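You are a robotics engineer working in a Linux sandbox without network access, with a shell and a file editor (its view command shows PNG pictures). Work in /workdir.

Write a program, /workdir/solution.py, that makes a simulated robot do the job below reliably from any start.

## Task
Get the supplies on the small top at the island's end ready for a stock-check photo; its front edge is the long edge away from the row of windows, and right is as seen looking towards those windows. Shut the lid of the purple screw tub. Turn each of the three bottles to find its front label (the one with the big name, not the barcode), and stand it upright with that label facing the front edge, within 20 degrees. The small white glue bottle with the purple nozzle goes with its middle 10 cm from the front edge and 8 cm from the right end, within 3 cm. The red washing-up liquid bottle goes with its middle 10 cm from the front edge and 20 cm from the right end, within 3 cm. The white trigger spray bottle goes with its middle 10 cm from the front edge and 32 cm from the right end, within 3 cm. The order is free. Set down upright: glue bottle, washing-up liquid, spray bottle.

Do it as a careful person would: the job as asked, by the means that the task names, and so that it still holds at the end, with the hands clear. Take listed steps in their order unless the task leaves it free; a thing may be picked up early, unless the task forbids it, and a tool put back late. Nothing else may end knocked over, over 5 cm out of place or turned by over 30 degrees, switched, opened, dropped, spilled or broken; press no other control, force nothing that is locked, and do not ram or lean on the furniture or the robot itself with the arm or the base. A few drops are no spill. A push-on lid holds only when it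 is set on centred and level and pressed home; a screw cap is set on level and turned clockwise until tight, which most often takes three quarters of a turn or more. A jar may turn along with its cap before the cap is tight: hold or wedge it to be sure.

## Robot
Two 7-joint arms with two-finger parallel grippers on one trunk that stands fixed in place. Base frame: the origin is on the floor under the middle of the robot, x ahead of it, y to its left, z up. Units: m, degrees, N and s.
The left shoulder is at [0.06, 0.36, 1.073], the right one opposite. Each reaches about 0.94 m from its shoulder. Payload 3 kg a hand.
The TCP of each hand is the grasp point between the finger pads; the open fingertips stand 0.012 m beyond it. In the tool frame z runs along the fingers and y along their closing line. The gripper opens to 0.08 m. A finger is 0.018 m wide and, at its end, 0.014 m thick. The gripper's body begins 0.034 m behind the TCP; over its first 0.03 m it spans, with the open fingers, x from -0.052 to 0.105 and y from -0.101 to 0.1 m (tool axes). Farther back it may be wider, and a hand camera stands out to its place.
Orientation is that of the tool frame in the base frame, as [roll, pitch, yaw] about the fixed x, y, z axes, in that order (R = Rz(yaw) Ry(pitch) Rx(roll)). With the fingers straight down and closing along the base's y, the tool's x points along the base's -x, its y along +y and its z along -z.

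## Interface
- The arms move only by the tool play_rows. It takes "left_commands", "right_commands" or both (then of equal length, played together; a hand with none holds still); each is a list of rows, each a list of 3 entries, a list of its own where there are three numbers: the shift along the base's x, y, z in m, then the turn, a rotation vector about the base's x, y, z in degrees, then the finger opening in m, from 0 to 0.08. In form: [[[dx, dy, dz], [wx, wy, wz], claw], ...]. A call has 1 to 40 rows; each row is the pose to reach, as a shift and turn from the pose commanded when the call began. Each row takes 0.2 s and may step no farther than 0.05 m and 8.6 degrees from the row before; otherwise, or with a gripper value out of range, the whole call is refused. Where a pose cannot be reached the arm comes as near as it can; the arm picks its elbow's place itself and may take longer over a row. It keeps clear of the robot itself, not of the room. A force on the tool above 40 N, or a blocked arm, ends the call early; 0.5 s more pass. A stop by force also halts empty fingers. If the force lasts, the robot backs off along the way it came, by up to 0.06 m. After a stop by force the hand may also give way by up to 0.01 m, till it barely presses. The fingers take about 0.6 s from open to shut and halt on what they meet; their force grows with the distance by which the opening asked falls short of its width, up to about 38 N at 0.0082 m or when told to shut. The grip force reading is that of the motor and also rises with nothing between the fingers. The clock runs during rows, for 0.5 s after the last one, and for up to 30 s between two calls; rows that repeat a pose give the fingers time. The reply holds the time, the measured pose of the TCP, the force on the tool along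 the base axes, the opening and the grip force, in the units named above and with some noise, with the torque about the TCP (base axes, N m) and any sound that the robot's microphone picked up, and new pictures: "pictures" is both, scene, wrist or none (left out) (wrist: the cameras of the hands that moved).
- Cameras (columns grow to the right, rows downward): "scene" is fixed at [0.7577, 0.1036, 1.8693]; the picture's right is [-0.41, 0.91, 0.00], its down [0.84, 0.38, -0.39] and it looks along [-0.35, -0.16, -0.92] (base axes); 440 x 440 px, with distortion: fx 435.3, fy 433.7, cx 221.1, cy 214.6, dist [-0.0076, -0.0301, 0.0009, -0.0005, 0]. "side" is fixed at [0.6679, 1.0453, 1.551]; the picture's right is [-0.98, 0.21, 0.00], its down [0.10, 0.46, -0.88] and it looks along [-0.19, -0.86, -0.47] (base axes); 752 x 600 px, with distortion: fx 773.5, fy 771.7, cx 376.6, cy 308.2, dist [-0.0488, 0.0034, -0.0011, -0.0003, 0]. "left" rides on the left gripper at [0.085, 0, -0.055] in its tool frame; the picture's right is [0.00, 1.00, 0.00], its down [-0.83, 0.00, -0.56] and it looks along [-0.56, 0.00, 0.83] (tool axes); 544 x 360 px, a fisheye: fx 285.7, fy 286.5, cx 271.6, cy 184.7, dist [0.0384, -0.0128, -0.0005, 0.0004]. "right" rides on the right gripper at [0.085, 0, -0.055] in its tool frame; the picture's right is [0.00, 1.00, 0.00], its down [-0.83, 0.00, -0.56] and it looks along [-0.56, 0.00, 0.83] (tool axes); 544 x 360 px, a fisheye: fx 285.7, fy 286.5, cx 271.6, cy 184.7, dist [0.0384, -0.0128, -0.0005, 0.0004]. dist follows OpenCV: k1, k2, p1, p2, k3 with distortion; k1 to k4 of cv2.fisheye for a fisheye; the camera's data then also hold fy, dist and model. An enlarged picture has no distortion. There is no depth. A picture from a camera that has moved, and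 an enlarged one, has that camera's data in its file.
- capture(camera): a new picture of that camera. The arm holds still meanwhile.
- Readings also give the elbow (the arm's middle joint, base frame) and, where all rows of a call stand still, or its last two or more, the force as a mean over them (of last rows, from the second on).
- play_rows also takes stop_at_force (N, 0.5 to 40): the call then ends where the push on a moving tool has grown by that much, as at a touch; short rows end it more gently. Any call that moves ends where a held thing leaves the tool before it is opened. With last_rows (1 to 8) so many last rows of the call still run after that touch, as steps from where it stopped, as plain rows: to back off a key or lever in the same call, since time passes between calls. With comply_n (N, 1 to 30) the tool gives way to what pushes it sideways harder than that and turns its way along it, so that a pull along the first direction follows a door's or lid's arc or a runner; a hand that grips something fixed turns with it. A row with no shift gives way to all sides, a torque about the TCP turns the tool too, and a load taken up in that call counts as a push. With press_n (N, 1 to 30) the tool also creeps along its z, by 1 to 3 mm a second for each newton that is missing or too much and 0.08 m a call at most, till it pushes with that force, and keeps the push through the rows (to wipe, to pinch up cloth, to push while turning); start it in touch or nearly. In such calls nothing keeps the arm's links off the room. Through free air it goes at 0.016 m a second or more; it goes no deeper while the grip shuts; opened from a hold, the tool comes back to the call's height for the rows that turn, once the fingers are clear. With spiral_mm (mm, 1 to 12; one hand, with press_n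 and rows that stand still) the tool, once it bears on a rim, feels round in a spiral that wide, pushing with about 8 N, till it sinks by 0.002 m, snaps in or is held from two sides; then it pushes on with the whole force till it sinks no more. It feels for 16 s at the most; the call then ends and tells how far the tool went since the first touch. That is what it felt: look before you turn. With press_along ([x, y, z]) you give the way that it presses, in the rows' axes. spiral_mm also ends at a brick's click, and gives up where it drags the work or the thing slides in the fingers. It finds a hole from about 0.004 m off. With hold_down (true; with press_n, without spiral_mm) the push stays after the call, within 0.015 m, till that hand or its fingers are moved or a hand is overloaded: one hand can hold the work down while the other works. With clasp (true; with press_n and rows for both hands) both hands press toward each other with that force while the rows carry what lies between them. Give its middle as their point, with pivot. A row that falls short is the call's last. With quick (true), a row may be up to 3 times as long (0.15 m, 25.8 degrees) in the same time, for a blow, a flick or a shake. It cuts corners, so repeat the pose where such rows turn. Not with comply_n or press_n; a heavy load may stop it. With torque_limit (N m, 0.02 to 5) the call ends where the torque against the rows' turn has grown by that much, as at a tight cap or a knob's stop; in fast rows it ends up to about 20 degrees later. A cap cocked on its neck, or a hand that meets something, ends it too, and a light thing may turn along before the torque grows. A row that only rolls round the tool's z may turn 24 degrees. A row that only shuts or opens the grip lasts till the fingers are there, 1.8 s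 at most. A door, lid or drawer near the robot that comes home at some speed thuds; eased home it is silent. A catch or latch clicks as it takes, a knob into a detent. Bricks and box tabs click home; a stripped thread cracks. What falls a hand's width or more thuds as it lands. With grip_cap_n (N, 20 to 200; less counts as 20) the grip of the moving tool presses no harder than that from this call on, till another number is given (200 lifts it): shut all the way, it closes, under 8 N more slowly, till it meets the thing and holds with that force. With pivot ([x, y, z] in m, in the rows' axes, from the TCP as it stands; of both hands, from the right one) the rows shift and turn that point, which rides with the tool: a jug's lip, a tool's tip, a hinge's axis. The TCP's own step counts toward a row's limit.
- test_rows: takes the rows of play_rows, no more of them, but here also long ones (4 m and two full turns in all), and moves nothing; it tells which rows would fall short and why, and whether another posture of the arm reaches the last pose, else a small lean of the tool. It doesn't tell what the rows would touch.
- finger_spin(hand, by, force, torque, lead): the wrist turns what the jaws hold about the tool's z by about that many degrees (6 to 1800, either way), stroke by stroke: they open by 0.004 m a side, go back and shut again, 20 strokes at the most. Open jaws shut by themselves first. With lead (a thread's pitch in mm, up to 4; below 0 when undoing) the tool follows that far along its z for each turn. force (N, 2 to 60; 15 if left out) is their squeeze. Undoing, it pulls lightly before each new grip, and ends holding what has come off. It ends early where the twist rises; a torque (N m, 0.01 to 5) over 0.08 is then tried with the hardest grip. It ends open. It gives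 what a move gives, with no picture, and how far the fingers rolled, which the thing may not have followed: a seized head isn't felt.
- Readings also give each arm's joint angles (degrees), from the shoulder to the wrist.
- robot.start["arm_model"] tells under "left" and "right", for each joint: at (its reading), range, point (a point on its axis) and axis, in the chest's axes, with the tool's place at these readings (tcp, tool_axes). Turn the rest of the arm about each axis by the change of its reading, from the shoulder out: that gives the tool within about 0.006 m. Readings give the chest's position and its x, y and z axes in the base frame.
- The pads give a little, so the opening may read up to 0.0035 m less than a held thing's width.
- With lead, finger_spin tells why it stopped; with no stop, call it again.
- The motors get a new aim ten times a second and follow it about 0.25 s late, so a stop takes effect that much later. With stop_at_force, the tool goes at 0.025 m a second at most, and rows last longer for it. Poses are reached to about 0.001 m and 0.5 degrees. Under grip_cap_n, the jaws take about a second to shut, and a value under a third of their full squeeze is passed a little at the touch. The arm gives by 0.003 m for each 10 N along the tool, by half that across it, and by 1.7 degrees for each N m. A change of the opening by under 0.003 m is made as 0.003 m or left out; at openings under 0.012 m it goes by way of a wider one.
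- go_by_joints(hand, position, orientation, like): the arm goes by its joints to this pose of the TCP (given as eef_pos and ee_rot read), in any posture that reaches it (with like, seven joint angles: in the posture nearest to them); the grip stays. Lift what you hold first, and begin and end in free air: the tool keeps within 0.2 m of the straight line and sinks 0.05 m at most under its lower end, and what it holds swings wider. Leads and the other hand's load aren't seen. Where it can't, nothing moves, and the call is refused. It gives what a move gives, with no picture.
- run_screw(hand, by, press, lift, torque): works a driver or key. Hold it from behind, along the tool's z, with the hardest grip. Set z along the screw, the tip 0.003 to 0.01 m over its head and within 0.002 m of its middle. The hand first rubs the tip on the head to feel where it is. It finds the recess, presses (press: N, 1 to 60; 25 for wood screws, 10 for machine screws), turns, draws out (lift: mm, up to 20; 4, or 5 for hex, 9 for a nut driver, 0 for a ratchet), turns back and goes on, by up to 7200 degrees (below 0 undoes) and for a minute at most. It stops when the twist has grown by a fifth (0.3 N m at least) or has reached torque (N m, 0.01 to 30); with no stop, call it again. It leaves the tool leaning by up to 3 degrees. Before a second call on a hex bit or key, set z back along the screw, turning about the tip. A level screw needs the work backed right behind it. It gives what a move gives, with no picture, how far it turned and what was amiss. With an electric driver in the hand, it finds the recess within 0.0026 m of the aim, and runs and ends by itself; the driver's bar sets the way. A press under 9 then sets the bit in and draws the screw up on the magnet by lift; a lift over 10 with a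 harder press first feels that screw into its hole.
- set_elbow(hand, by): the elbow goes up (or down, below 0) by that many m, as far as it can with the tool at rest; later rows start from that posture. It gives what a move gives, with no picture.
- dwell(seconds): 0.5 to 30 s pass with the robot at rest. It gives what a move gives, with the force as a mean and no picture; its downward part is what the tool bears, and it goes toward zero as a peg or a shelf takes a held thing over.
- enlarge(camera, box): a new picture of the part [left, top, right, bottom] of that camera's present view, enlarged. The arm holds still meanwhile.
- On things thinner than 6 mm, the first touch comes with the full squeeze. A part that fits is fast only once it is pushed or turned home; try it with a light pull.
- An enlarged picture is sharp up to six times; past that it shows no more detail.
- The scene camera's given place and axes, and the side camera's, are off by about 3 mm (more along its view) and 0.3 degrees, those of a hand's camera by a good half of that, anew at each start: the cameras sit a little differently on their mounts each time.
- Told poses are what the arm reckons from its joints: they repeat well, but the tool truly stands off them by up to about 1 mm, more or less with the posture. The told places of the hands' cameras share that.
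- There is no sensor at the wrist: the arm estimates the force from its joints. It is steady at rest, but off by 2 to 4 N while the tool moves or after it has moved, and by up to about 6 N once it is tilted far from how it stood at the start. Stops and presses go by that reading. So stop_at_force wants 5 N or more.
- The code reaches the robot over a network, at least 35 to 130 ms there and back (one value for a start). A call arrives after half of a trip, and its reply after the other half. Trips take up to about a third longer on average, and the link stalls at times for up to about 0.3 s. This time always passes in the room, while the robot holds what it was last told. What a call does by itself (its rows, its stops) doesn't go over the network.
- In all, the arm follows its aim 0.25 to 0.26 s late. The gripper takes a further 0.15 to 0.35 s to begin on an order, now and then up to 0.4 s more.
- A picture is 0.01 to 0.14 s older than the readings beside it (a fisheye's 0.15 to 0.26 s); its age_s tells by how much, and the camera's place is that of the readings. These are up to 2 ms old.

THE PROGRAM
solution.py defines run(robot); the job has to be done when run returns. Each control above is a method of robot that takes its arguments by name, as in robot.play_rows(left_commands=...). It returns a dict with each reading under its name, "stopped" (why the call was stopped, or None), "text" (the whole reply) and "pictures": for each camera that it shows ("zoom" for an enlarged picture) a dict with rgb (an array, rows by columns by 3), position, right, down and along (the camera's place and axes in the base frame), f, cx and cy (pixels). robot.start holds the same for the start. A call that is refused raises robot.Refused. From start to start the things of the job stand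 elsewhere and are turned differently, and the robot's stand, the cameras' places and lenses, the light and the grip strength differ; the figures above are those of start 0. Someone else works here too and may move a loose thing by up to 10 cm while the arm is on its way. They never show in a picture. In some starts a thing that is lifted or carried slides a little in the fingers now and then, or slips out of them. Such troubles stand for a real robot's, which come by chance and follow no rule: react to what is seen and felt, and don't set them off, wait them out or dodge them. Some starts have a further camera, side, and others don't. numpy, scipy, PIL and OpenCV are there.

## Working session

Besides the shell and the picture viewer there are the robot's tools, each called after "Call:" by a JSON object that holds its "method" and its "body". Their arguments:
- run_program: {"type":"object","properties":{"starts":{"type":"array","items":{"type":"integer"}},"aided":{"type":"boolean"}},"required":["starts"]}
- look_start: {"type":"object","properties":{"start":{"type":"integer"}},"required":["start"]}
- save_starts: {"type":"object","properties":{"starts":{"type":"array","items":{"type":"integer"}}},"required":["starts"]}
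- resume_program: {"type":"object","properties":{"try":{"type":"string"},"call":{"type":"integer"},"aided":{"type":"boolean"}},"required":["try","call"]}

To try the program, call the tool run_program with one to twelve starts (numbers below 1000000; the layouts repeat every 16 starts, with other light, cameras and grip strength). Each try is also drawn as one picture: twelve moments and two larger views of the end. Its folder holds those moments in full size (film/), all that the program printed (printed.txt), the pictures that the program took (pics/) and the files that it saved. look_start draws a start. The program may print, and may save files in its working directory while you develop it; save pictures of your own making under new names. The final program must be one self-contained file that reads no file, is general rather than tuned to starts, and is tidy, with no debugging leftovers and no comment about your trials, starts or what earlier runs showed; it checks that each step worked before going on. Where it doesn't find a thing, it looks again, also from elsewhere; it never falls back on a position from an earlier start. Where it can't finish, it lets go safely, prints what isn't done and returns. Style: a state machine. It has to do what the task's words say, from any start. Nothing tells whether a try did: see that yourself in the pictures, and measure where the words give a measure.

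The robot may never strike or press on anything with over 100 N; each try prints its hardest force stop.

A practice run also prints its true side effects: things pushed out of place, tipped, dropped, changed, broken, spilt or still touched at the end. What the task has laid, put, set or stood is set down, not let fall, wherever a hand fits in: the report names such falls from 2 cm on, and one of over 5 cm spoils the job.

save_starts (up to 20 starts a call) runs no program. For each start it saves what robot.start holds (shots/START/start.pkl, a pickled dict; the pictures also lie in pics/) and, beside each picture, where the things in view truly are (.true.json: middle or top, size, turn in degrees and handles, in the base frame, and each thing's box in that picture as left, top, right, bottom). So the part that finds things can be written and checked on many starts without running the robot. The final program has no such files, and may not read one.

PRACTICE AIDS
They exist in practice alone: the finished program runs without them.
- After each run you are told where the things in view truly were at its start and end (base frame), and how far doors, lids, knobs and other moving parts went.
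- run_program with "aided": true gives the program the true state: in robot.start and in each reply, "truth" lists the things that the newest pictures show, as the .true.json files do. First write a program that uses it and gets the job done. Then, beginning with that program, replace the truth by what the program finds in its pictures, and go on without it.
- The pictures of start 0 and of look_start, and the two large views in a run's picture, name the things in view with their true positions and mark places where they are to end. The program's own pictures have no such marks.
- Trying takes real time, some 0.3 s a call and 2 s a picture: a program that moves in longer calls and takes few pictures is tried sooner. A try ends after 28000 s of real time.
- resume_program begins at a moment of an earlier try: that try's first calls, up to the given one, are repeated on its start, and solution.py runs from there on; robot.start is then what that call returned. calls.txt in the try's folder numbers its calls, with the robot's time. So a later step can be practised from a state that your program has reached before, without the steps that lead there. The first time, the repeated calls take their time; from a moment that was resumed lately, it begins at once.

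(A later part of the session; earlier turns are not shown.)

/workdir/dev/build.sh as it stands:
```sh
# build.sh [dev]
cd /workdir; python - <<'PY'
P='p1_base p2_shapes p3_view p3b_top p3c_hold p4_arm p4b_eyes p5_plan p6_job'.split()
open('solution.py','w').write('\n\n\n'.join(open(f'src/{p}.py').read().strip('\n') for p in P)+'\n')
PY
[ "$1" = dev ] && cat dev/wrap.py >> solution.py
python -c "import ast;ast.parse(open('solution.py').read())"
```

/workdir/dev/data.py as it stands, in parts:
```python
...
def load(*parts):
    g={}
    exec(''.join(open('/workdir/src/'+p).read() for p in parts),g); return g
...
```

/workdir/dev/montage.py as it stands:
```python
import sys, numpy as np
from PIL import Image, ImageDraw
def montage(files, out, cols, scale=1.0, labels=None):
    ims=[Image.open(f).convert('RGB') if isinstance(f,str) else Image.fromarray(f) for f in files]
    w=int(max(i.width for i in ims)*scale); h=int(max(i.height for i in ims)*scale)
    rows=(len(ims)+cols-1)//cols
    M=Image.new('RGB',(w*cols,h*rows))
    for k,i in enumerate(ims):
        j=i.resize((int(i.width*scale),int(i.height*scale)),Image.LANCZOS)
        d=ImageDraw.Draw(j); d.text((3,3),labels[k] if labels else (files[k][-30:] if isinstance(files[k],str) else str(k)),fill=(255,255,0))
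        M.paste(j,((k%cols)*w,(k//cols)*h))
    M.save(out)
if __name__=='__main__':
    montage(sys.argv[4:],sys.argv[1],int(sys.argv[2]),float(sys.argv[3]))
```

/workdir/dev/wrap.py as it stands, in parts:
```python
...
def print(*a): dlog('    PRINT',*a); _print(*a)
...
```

```bash
cd /workdir; awk '{if($4=="capture"){c++} else {if(c) printf "(%dc) ",c; c=0; printf "%s:%s:%.1f ", $1,substr($4,1,4),$2-p} p=$2}' runs/020_start216/calls.txt | cut -c1-1800; cat > solution.py <<'E'
def run(robot):
    s = robot.start
    print(s.get("stopped"), [line for line in s["text"].splitlines() if "eef" in line or "contact" in line or "opening" in line or "stops" in line])
E
```

```text
1:play:7.4 2:play:3.4 3:play:1.2 4:play:3.8 5:test:0.0 6:play:3.2 (1c) 8:play:3.2 (4c) 13:test:17.4 14:play:4.4 (1c) 16:play:4.5 (4c) 21:test:21.3 22:play:4.9 (4c) 27:play:2.4 (4c) 32:play:1.6 33:play:2.9 (4c) 38:play:1.6 39:play:1.7 (1c) 41:play:1.7 (5c) 47:play:1.6 48:play:2.0 49:play:1.6 (4c) 54:play:2.9 (4c) 59:play:1.7 60:play:1.7 (1c) 62:play:1.7 (4c) 67:play:1.6 (4c) 72:play:2.3 (4c) 77:play:2.2 (4c) 82:play:2.1 (4c) 87:play:2.2 (4c) 92:play:2.1 (5c) 98:play:2.3 99:play:2.3 100:play:2.2 101:play:1.8 102:play:4.6 103:test:0.1 104:play:3.1 (1c) 106:play:3.2 (4c) 111:test:6.4 112:play:4.8 (4c) 117:play:1.8 (4c) 122:play:1.6 123:play:3.0 (4c) 128:play:1.6 129:play:2.0 (1c) 131:play:1.7 (4c) 136:play:2.2 (4c) 141:play:2.3 (4c) 146:play:2.2 (4c) 151:play:2.3 (4c) 156:play:2.2 (4c) 161:play:2.3 (5c) 167:play:2.1 168:play:2.4 169:play:2.2 170:play:1.2 171:play:3.1 172:test:0.1 173:play:3.2 (1c) 175:play:3.2 (4c) 180:test:6.4 181:play:3.3 (4c) 186:play:2.3 (4c) 191:play:1.6 192:play:2.9 (4c) 197:play:8.6 198:play:4.4 199:play:2.2 200:play:2.2 201:play:3.4 202:test:0.1 203:play:3.2 (1c) 205:play:3.2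 (4c) 210:test:6.5 211:play:3.8 (4c) 216:play:1.6 217:play:3.0 (4c) 222:play:1.5 223:play:1.8 (1c) 225:play:1.2 (4c) 230:play:2.0 (4c) 235:play:2.1 (4c) 240:play:2.2 (4c) 245:play:2.1 (4c) 250:play:2.1 (4c) 255:play:2.0 (4c) 260:play:2.0 (4c) 265:play:3.1 (4c) 270:play:3.0 (4c) 275:play:3.1 (5c) 281:play:2.3 282:play:2.6 283:play:2.2 284:play:0.9 285:play:3.8 286:test:0.1 287:play:3.2 (1c) 289:play:3.2 
```

Call:
{"method": "resume_program", "body": {"try": "020_start216", "call": 47, "aided": true}}

```text
start 216: the program ran to its end; ended at 91 s after 0 calls; force stops 1, the hardest at 40 N; side effects: wood glue is still touched; picture: runs/027_start216/film.png
truly, at the start (base frame, m): screw tub lid middle [0.664, 0.183, 0.987], turned to 105.0 degrees (shut 0.0, open 115.0); glue bottle middle [0.458, -0.198, 0.957], turned -144.0 degrees; island return top top [0.484, -0.068, 0.87], turned -135.0 degrees; washing-up liquid middle [0.56, -0.068, 0.982], turned 157.0 degrees; spray bottle middle [0.683, 0.025, 1.005], turned -15.0 degrees; spray bottle trigger middle [0.647, 0.035, 1.095], turned to -0.0 degrees (shut 0.0, open 20.0); screw tub middle [0.622, 0.141, 0.905], turned -135.0 degrees
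truly, at the end (base frame, m): screw tub lid middle [0.664, 0.183, 0.987], turned to 105.0 degrees (shut 0.0, open 115.0); glue bottle middle [0.458, -0.198, 0.957], turned -144.0 degrees; island return top top [0.484, -0.068, 0.87], turned -135.0 degrees; washing-up liquid middle [0.56, -0.068, 0.982], turned 157.0 degrees; spray bottle middle [0.683, 0.025, 1.005], turned -15.0 degrees; spray bottle trigger middle [0.647, 0.035, 1.095], turned to -0.0 degrees (shut 0.0, open 20.0); screw tub middle [0.622, 0.141, 0.905], turned -135.0 degrees
truly, parts that move: screw tub lid turns from 0 (shut) to 115 (open) degrees: 105 at the start, 105 to 105 on the way, 105 at the end; spray bottle trigger turns from 0 (shut) to 20 (open) degrees: -0 at the start, -0 to -0 on the way, -0 at the end
stopped in row 5 (left hand): the force on the tool changed by as much as was asked; the commanded pose now lies on the row's line, as far along as the tool got ['left_eef_pos: [0.4566, -0.2008, 1.0318]', 'left_contact_force: [-0.9, -0.8, 1.7]', 'left_opening: 0.0259', 'right_eef_pos: [0.2267, -0.6702, 1.2619]', 'right_contact_force: [-1.7, -0.1, 2.5]', 'right_opening: 0.0799', 'stops so far: 1, the hardest at 40 N']
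```

Call:
{"method": "resume_program", "body": {"try": "020_start216", "call": 98, "aided": true}}

```text
start 216: the program ran to its end; ended at 121 s after 0 calls; force stops 0; side effects: wood glue is still touched; picture: runs/028_start216/film.png
truly, at the start (base frame, m): screw tub lid middle [0.664, 0.183, 0.987], turned to 105.0 degrees (shut 0.0, open 115.0); glue bottle middle [0.458, -0.198, 0.957], turned -144.0 degrees; island return top top [0.484, -0.068, 0.87], turned -135.0 degrees; washing-up liquid middle [0.56, -0.068, 0.982], turned 157.0 degrees; spray bottle middle [0.683, 0.025, 1.005], turned -15.0 degrees; spray bottle trigger middle [0.647, 0.035, 1.095], turned to -0.0 degrees (shut 0.0, open 20.0); screw tub middle [0.622, 0.141, 0.905], turned -135.0 degrees
truly, at the end (base frame, m): screw tub lid middle [0.664, 0.183, 0.987], turned to 105.0 degrees (shut 0.0, open 115.0); glue bottle middle [0.324, -0.179, 0.958], turned -133.0 degrees; island return top top [0.484, -0.068, 0.87], turned -135.0 degrees; washing-up liquid middle [0.56, -0.068, 0.982], turned 157.0 degrees; spray bottle middle [0.683, 0.025, 1.005], turned -15.0 degrees; spray bottle trigger middle [0.647, 0.035, 1.095], turned to -0.0 degrees (shut 0.0, open 20.0)
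truly, parts that move: screw tub lid turns from 0 (shut) to 115 (open) degrees: 105 at the start, 105 to 105 on the way, 105 at the end; spray bottle trigger turns from 0 (shut) to 20 (open) degrees: -0 at the start, -0 to -0 on the way, -0 at the end
stopped in row 5 (left hand): the force on the tool changed by as much as was asked; the commanded pose now lies on the row's line, as far along as the tool got ['left_eef_pos: [0.315, -0.1831, 1.0256]', 'left_contact_force: [0.8, -0.6, 1.7]', 'left_opening: 0.0284', 'right_eef_pos: [0.2267, -0.6702, 1.2619]', 'right_contact_force: [-0.8, -0.5, 2.7]', 'right_opening: 0.0799', 'stops so far: 1, the hardest at 40 N']
```

```bash
cd /workdir; cp dev/solution_v2.py solution.py; P=runs/020_start216/pics; ls $P/*_left.png | sed 's/.*pics.//' | head -16 | tr '\n' ' '; F=$(ls $P/*_left.png | sed -n '7,14p'); for f in $F; do echo $f $(python -c "
import json;d=json.load(open('${f%.png}.json'));print(d['position'],d['along'],d['right'])"); done; dev/py dev/montage.py view/m216.png 4 0.7 $F
```

```text
000_left.png 009_left.png 014_left.png 024_left.png 029_left.png 035_left.png 041_left.png 047_left.png 050_left.png 054_left.png 059_left.png 064_left.png 070_left.png 073_left.png 078_left.png 083_left.png runs/020_start216/pics/041_left.png [0.5273, -0.1513, 1.0681] [-0.4643, -0.3193, -0.8261] [0.5672, -0.8236, -0.0005]
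runs/020_start216/pics/047_left.png [0.5259, -0.1519, 1.0684] [-0.4643, -0.3189, -0.8263] [0.5675, -0.8234, -0.0011]
runs/020_start216/pics/050_left.png [0.5265, -0.1527, 1.0864] [-0.4639, -0.3189, -0.8265] [0.5674, -0.8234, -0.0008]
runs/020_start216/pics/054_left.png [0.5265, -0.1526, 1.0868] [-0.463, -0.3193, -0.8269] [0.5675, -0.8233, 0.0001]
runs/020_start216/pics/059_left.png [0.5264, -0.1519, 1.0981] [-0.4639, -0.3186, -0.8266] [0.5671, -0.8236, -0.0008]
runs/020_start216/pics/064_left.png [0.5271, -0.1518, 1.0682] [-0.4641, -0.3183, -0.8267] [0.567, -0.8237, -0.0011]
runs/020_start216/pics/070_left.png [0.5262, -0.1516, 1.0684] [-0.4641, -0.3184, -0.8266] [0.5671, -0.8236, -0.0012]
runs/020_start216/pics/073_left.png [0.5261, -0.1515, 1.0806] [-0.4643, -0.3185, -0.8264] [0.5671, -0.8237, -0.0012]
```

View /workdir/view/m216.png

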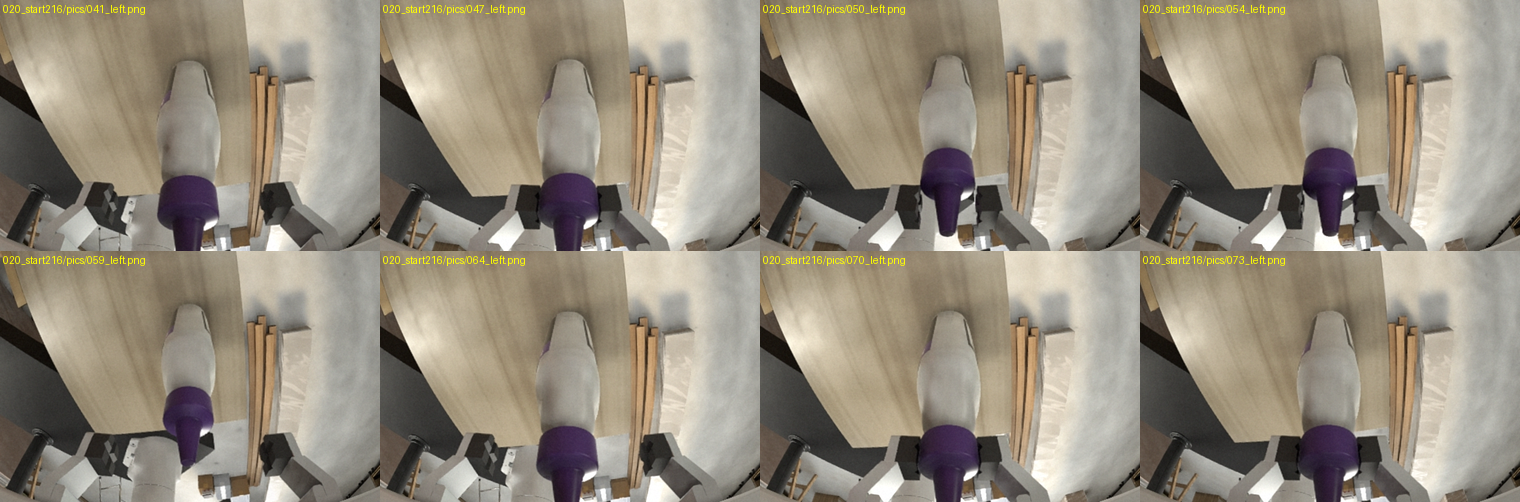

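```bash
cd /workdir; cat > solution.py <<'E'
def run(robot):
    s = robot.start
    print(s.get("stopped"), s.get("heard"), [line for line in s["text"].splitlines() if line.startswith(("left_eef", "left_contact", "left_opening", "left_finger", "stops"))])
E
```

```text
(no output)
```

Call:
{"method": "resume_program", "body": {"try": "020_start216", "call": 39, "aided": true}}

```text
start 216: the program ran to its end; ended at 87 s after 0 calls; force stops 0; side effects: wood glue is still touched; picture: runs/029_start216/film.png
truly, at the start (base frame, m): screw tub lid middle [0.664, 0.183, 0.987], turned to 105.0 degrees (shut 0.0, open 115.0); glue bottle middle [0.458, -0.198, 0.957], turned -144.0 degrees; island return top top [0.484, -0.068, 0.87], turned -135.0 degrees; washing-up liquid middle [0.56, -0.068, 0.982], turned 157.0 degrees; spray bottle middle [0.683, 0.025, 1.005], turned -15.0 degrees; spray bottle trigger middle [0.647, 0.035, 1.095], turned to -0.0 degrees (shut 0.0, open 20.0); screw tub middle [0.622, 0.141, 0.905], turned -135.0 degrees
truly, at the end (base frame, m): screw tub lid middle [0.664, 0.183, 0.987], turned to 105.0 degrees (shut 0.0, open 115.0); glue bottle middle [0.458, -0.198, 0.958], turned -144.0 degrees; island return top top [0.484, -0.068, 0.87], turned -135.0 degrees; washing-up liquid middle [0.56, -0.068, 0.982], turned 157.0 degrees; spray bottle middle [0.683, 0.025, 1.005], turned -15.0 degrees; spray bottle trigger middle [0.647, 0.035, 1.095], turned to -0.0 degrees (shut 0.0, open 20.0); screw tub middle [0.622, 0.141, 0.905], turned -135.0 degrees
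truly, parts that move: screw tub lid turns from 0 (shut) to 115 (open) degrees: 105 at the start, 105 to 105 on the way, 105 at the end; spray bottle trigger turns from 0 (shut) to 20 (open) degrees: -0 at the start, -0 to -0 on the way, -0 at the end
None None ['left_eef_pos: [0.4557, -0.1998, 1.0136]', 'left_contact_force: [-0.3, -1.9, 0.7]', 'left_opening: 0.0284', 'left_finger_force: 15.5']
```

Call:
{"method": "resume_program", "body": {"try": "020_start216", "call": 41, "aided": true}}

```text
start 216: the program ran to its end; ended at 88 s after 0 calls; force stops 0; side effects: wood glue is still touched; picture: runs/030_start216/film.png
truly, at the start (base frame, m): screw tub lid middle [0.664, 0.183, 0.987], turned to 105.0 degrees (shut 0.0, open 115.0); glue bottle middle [0.458, -0.198, 0.957], turned -144.0 degrees; island return top top [0.484, -0.068, 0.87], turned -135.0 degrees; washing-up liquid middle [0.56, -0.068, 0.982], turned 157.0 degrees; spray bottle middle [0.683, 0.025, 1.005], turned -15.0 degrees; spray bottle trigger middle [0.647, 0.035, 1.095], turned to -0.0 degrees (shut 0.0, open 20.0); screw tub middle [0.622, 0.141, 0.905], turned -135.0 degrees
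truly, at the end (base frame, m): screw tub lid middle [0.664, 0.183, 0.987], turned to 105.0 degrees (shut 0.0, open 115.0); glue bottle middle [0.459, -0.198, 0.969], turned -144.0 degrees; island return top top [0.484, -0.068, 0.87], turned -135.0 degrees; washing-up liquid middle [0.56, -0.068, 0.982], turned 157.0 degrees; spray bottle middle [0.683, 0.025, 1.005], turned -15.0 degrees; spray bottle trigger middle [0.647, 0.035, 1.095], turned to -0.0 degrees (shut 0.0, open 20.0); screw tub middle [0.622, 0.141, 0.905], turned -135.0 degrees
truly, parts that move: screw tub lid turns from 0 (shut) to 115 (open) degrees: 105 at the start, 105 to 105 on the way, 105 at the end; spray bottle trigger turns from 0 (shut) to 20 (open) degrees: -0 at the start, -0 to -0 on the way, -0 at the end
None None ['left_eef_pos: [0.4562, -0.1999, 1.0254]', 'left_contact_force: [-0.9, -2.4, -2.6]', 'left_opening: 0.0284', 'left_finger_force: 15.7']
```

```bash
cd /workdir; cat solution.py; sh dev/build.sh; cmp solution.py dev/solution_v2.py && echo "sources build v2"
cat > solution.py <<'E'
def run(robot):
    def show(s):
        print(s.get("stopped"), s.get("heard"), s["text"].splitlines()[:1], [line for line in s["text"].splitlines() if line.startswith(("left_eef", "left_contact", "left_opening", "left_finger", "stop"))], sorted(k for k in s if "left" in k))
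    show(robot.start)
    show(robot.dwell(seconds=0.5))
E
```

```text
def run(robot):
    s = robot.start
    print(s.get("stopped"), s.get("heard"), [line for line in s["text"].splitlines() if line.startswith(("left_eef", "left_contact", "left_opening", "left_finger", "stops"))])
sources build v2
```

Call:
{"method": "resume_program", "body": {"try": "020_start216", "call": 42, "aided": true}}

```text
start 216: the program ran to its end; ended at 89 s after 1 calls; force stops 0; side effects: wood glue is still touched; picture: runs/031_start216/film.png
truly, at the start (base frame, m): screw tub lid middle [0.664, 0.183, 0.987], turned to 105.0 degrees (shut 0.0, open 115.0); glue bottle middle [0.458, -0.198, 0.957], turned -144.0 degrees; island return top top [0.484, -0.068, 0.87], turned -135.0 degrees; washing-up liquid middle [0.56, -0.068, 0.982], turned 157.0 degrees; spray bottle middle [0.683, 0.025, 1.005], turned -15.0 degrees; spray bottle trigger middle [0.647, 0.035, 1.095], turned to -0.0 degrees (shut 0.0, open 20.0); screw tub middle [0.622, 0.141, 0.905], turned -135.0 degrees
truly, at the end (base frame, m): screw tub lid middle [0.664, 0.183, 0.987], turned to 105.0 degrees (shut 0.0, open 115.0); glue bottle middle [0.459, -0.198, 0.969], turned -144.0 degrees; island return top top [0.484, -0.068, 0.87], turned -135.0 degrees; washing-up liquid middle [0.56, -0.068, 0.982], turned 157.0 degrees; spray bottle middle [0.683, 0.025, 1.005], turned -15.0 degrees; spray bottle trigger middle [0.647, 0.035, 1.095], turned to -0.0 degrees (shut 0.0, open 20.0); screw tub middle [0.622, 0.141, 0.905], turned -135.0 degrees
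truly, parts that move: screw tub lid turns from 0 (shut) to 115 (open) degrees: 105 at the start, 105 to 105 on the way, 105 at the end; spray bottle trigger turns from 0 (shut) to 20 (open) degrees: -0 at the start, -0 to -0 on the way, -0 at the end
None None ['taken'] [] ['left_contact_force', 'left_ee_rot', 'left_eef_pos', 'left_elbow', 'left_finger_force', 'left_joint angles', 'left_opening', 'left_torque']
None None ['time_s: 89.4'] ['left_eef_pos: [0.4561, -0.1999, 1.0256]', 'left_contact_force: [-0.8, -2.5, -2.5]', 'left_opening: 0.0284', 'left_finger_force: 15.7'] ['left_contact_force', 'left_ee_rot', 'left_eef_pos', 'left_elbow', 'left_finger_force', 'left_joint angles', 'left_mean force', 'left_opening', 'left_torque']
```

```bash
cd /workdir; cp dev/solution_v2.py solution.py; R=runs/020_start216; sed -n 38,50p $R/calls.txt; ls $R/pics | grep png | sed -n 30,48p | tr '\n' ' '; echo; cat $R/pics/050_left.json | cut -c1-500; echo; for r in 027 029 030 031; do echo == $r; ls runs/${r}_start216 runs/${r}_start216/pics | tr '\n' ' ' | cut -c1-300; echo; tail -3 runs/${r}_start216/calls.txt; done
```

```text
38 85.2 s play_rows
39 86.9 s play_rows
40 87.0 s capture
41 88.7 s play_rows
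42 88.7 s capture
43 88.8 s capture
44 88.9 s capture
45 89.0 s capture
46 89.3 s capture
47 90.9 s play_rows
48 92.9 s play_rows
49 94.5 s play_rows
50 94.6 s capture
052_right.png 053_side.png 054_left.png 059_left.png 060_scene.png 061_right.png 062_side.png 064_left.png 065_scene.png 066_right.png 067_side.png 070_left.png 073_left.png 074_scene.png 075_right.png 076_side.png 078_left.png 079_scene.png 080_right.png 
{"position": [0.5265, -0.1527, 1.0864], "right": [0.5674, -0.8234, -0.0008], "down": [-0.6803, -0.4693, 0.5629], "along": [-0.4639, -0.3189, -0.8265], "f": 285.7, "cx": 271.6, "cy": 184.7, "fy": 286.5, "dist": [0.0384, -0.0128, -0.0005, 0.0004], "model": "fisheye", "age_s": 0.173}

== 027
runs/027_start216: calls.txt film film.png printed.txt solution.py 

45 89.0 s capture
46 89.3 s capture
47 90.9 s play_rows
== 029
runs/029_start216: calls.txt film film.png printed.txt solution.py 

37 83.6 s capture
38 85.2 s play_rows
39 86.9 s play_rows
== 030
runs/030_start216: calls.txt film film.png printed.txt solution.py 

39 86.9 s play_rows
40 87.0 s capture
41 88.2 s play_rows
== 031
runs/031_start216: calls.txt film film.png pics printed.txt solution.py  runs/031_start216/pics: 052_left.json 052_left.png 

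41 88.2 s play_rows
42 88.3 s capture
43 89.4 s dwellls: cannot access 'runs/027_start216/pics': No such file or directory
ls: cannot access 'runs/029_start216/pics': No such file or directory
ls: cannot access 'runs/030_start216/pics': No such file or directory
```

```bash
cd /workdir; cmp solution.py runs/021_start331/solution.py && cmp solution.py runs/020_start208/solution.py && echo "solution.py is the tested file"; grep -n -i "truth\|open(\|pickle\|dlog\|start [0-9]" solution.py
F=""; for r in 021_start331 021_start221 021_start329 020_start216; do n=$(grep -c . runs/$r/calls.txt); F="$F $(ls runs/$r/pics/*_left.png runs/$r/pics/*_right.png | sort | tail -3 | head -1)"; done; echo $F; dev/py dev/montage.py view/final.png 2 1.2 $F
```

```text
solution.py is the tested file
runs/021_start331/pics/268_left.png runs/021_start221/pics/243_left.png runs/021_start329/pics/224_right.png runs/020_start216/pics/305_left.png
```

View /workdir/view/final.png

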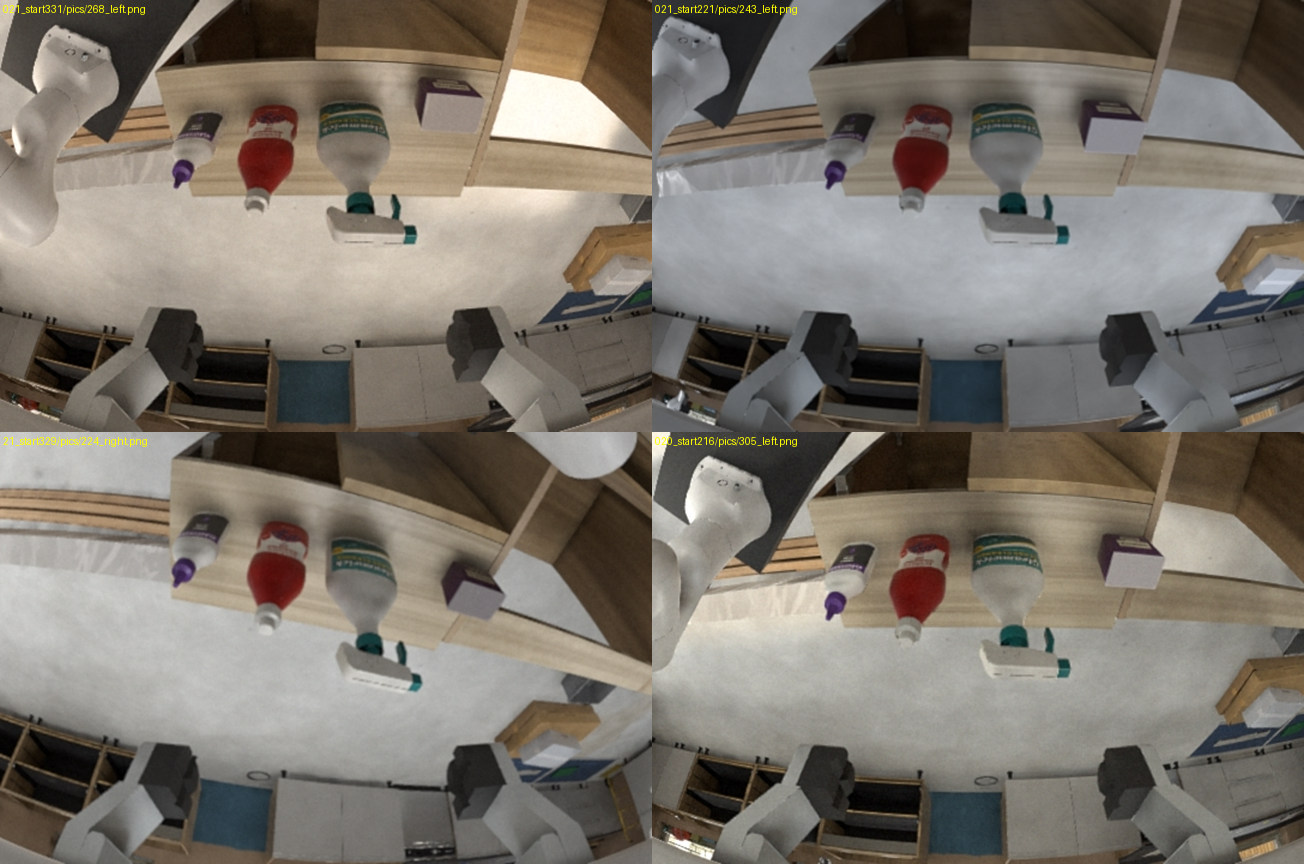

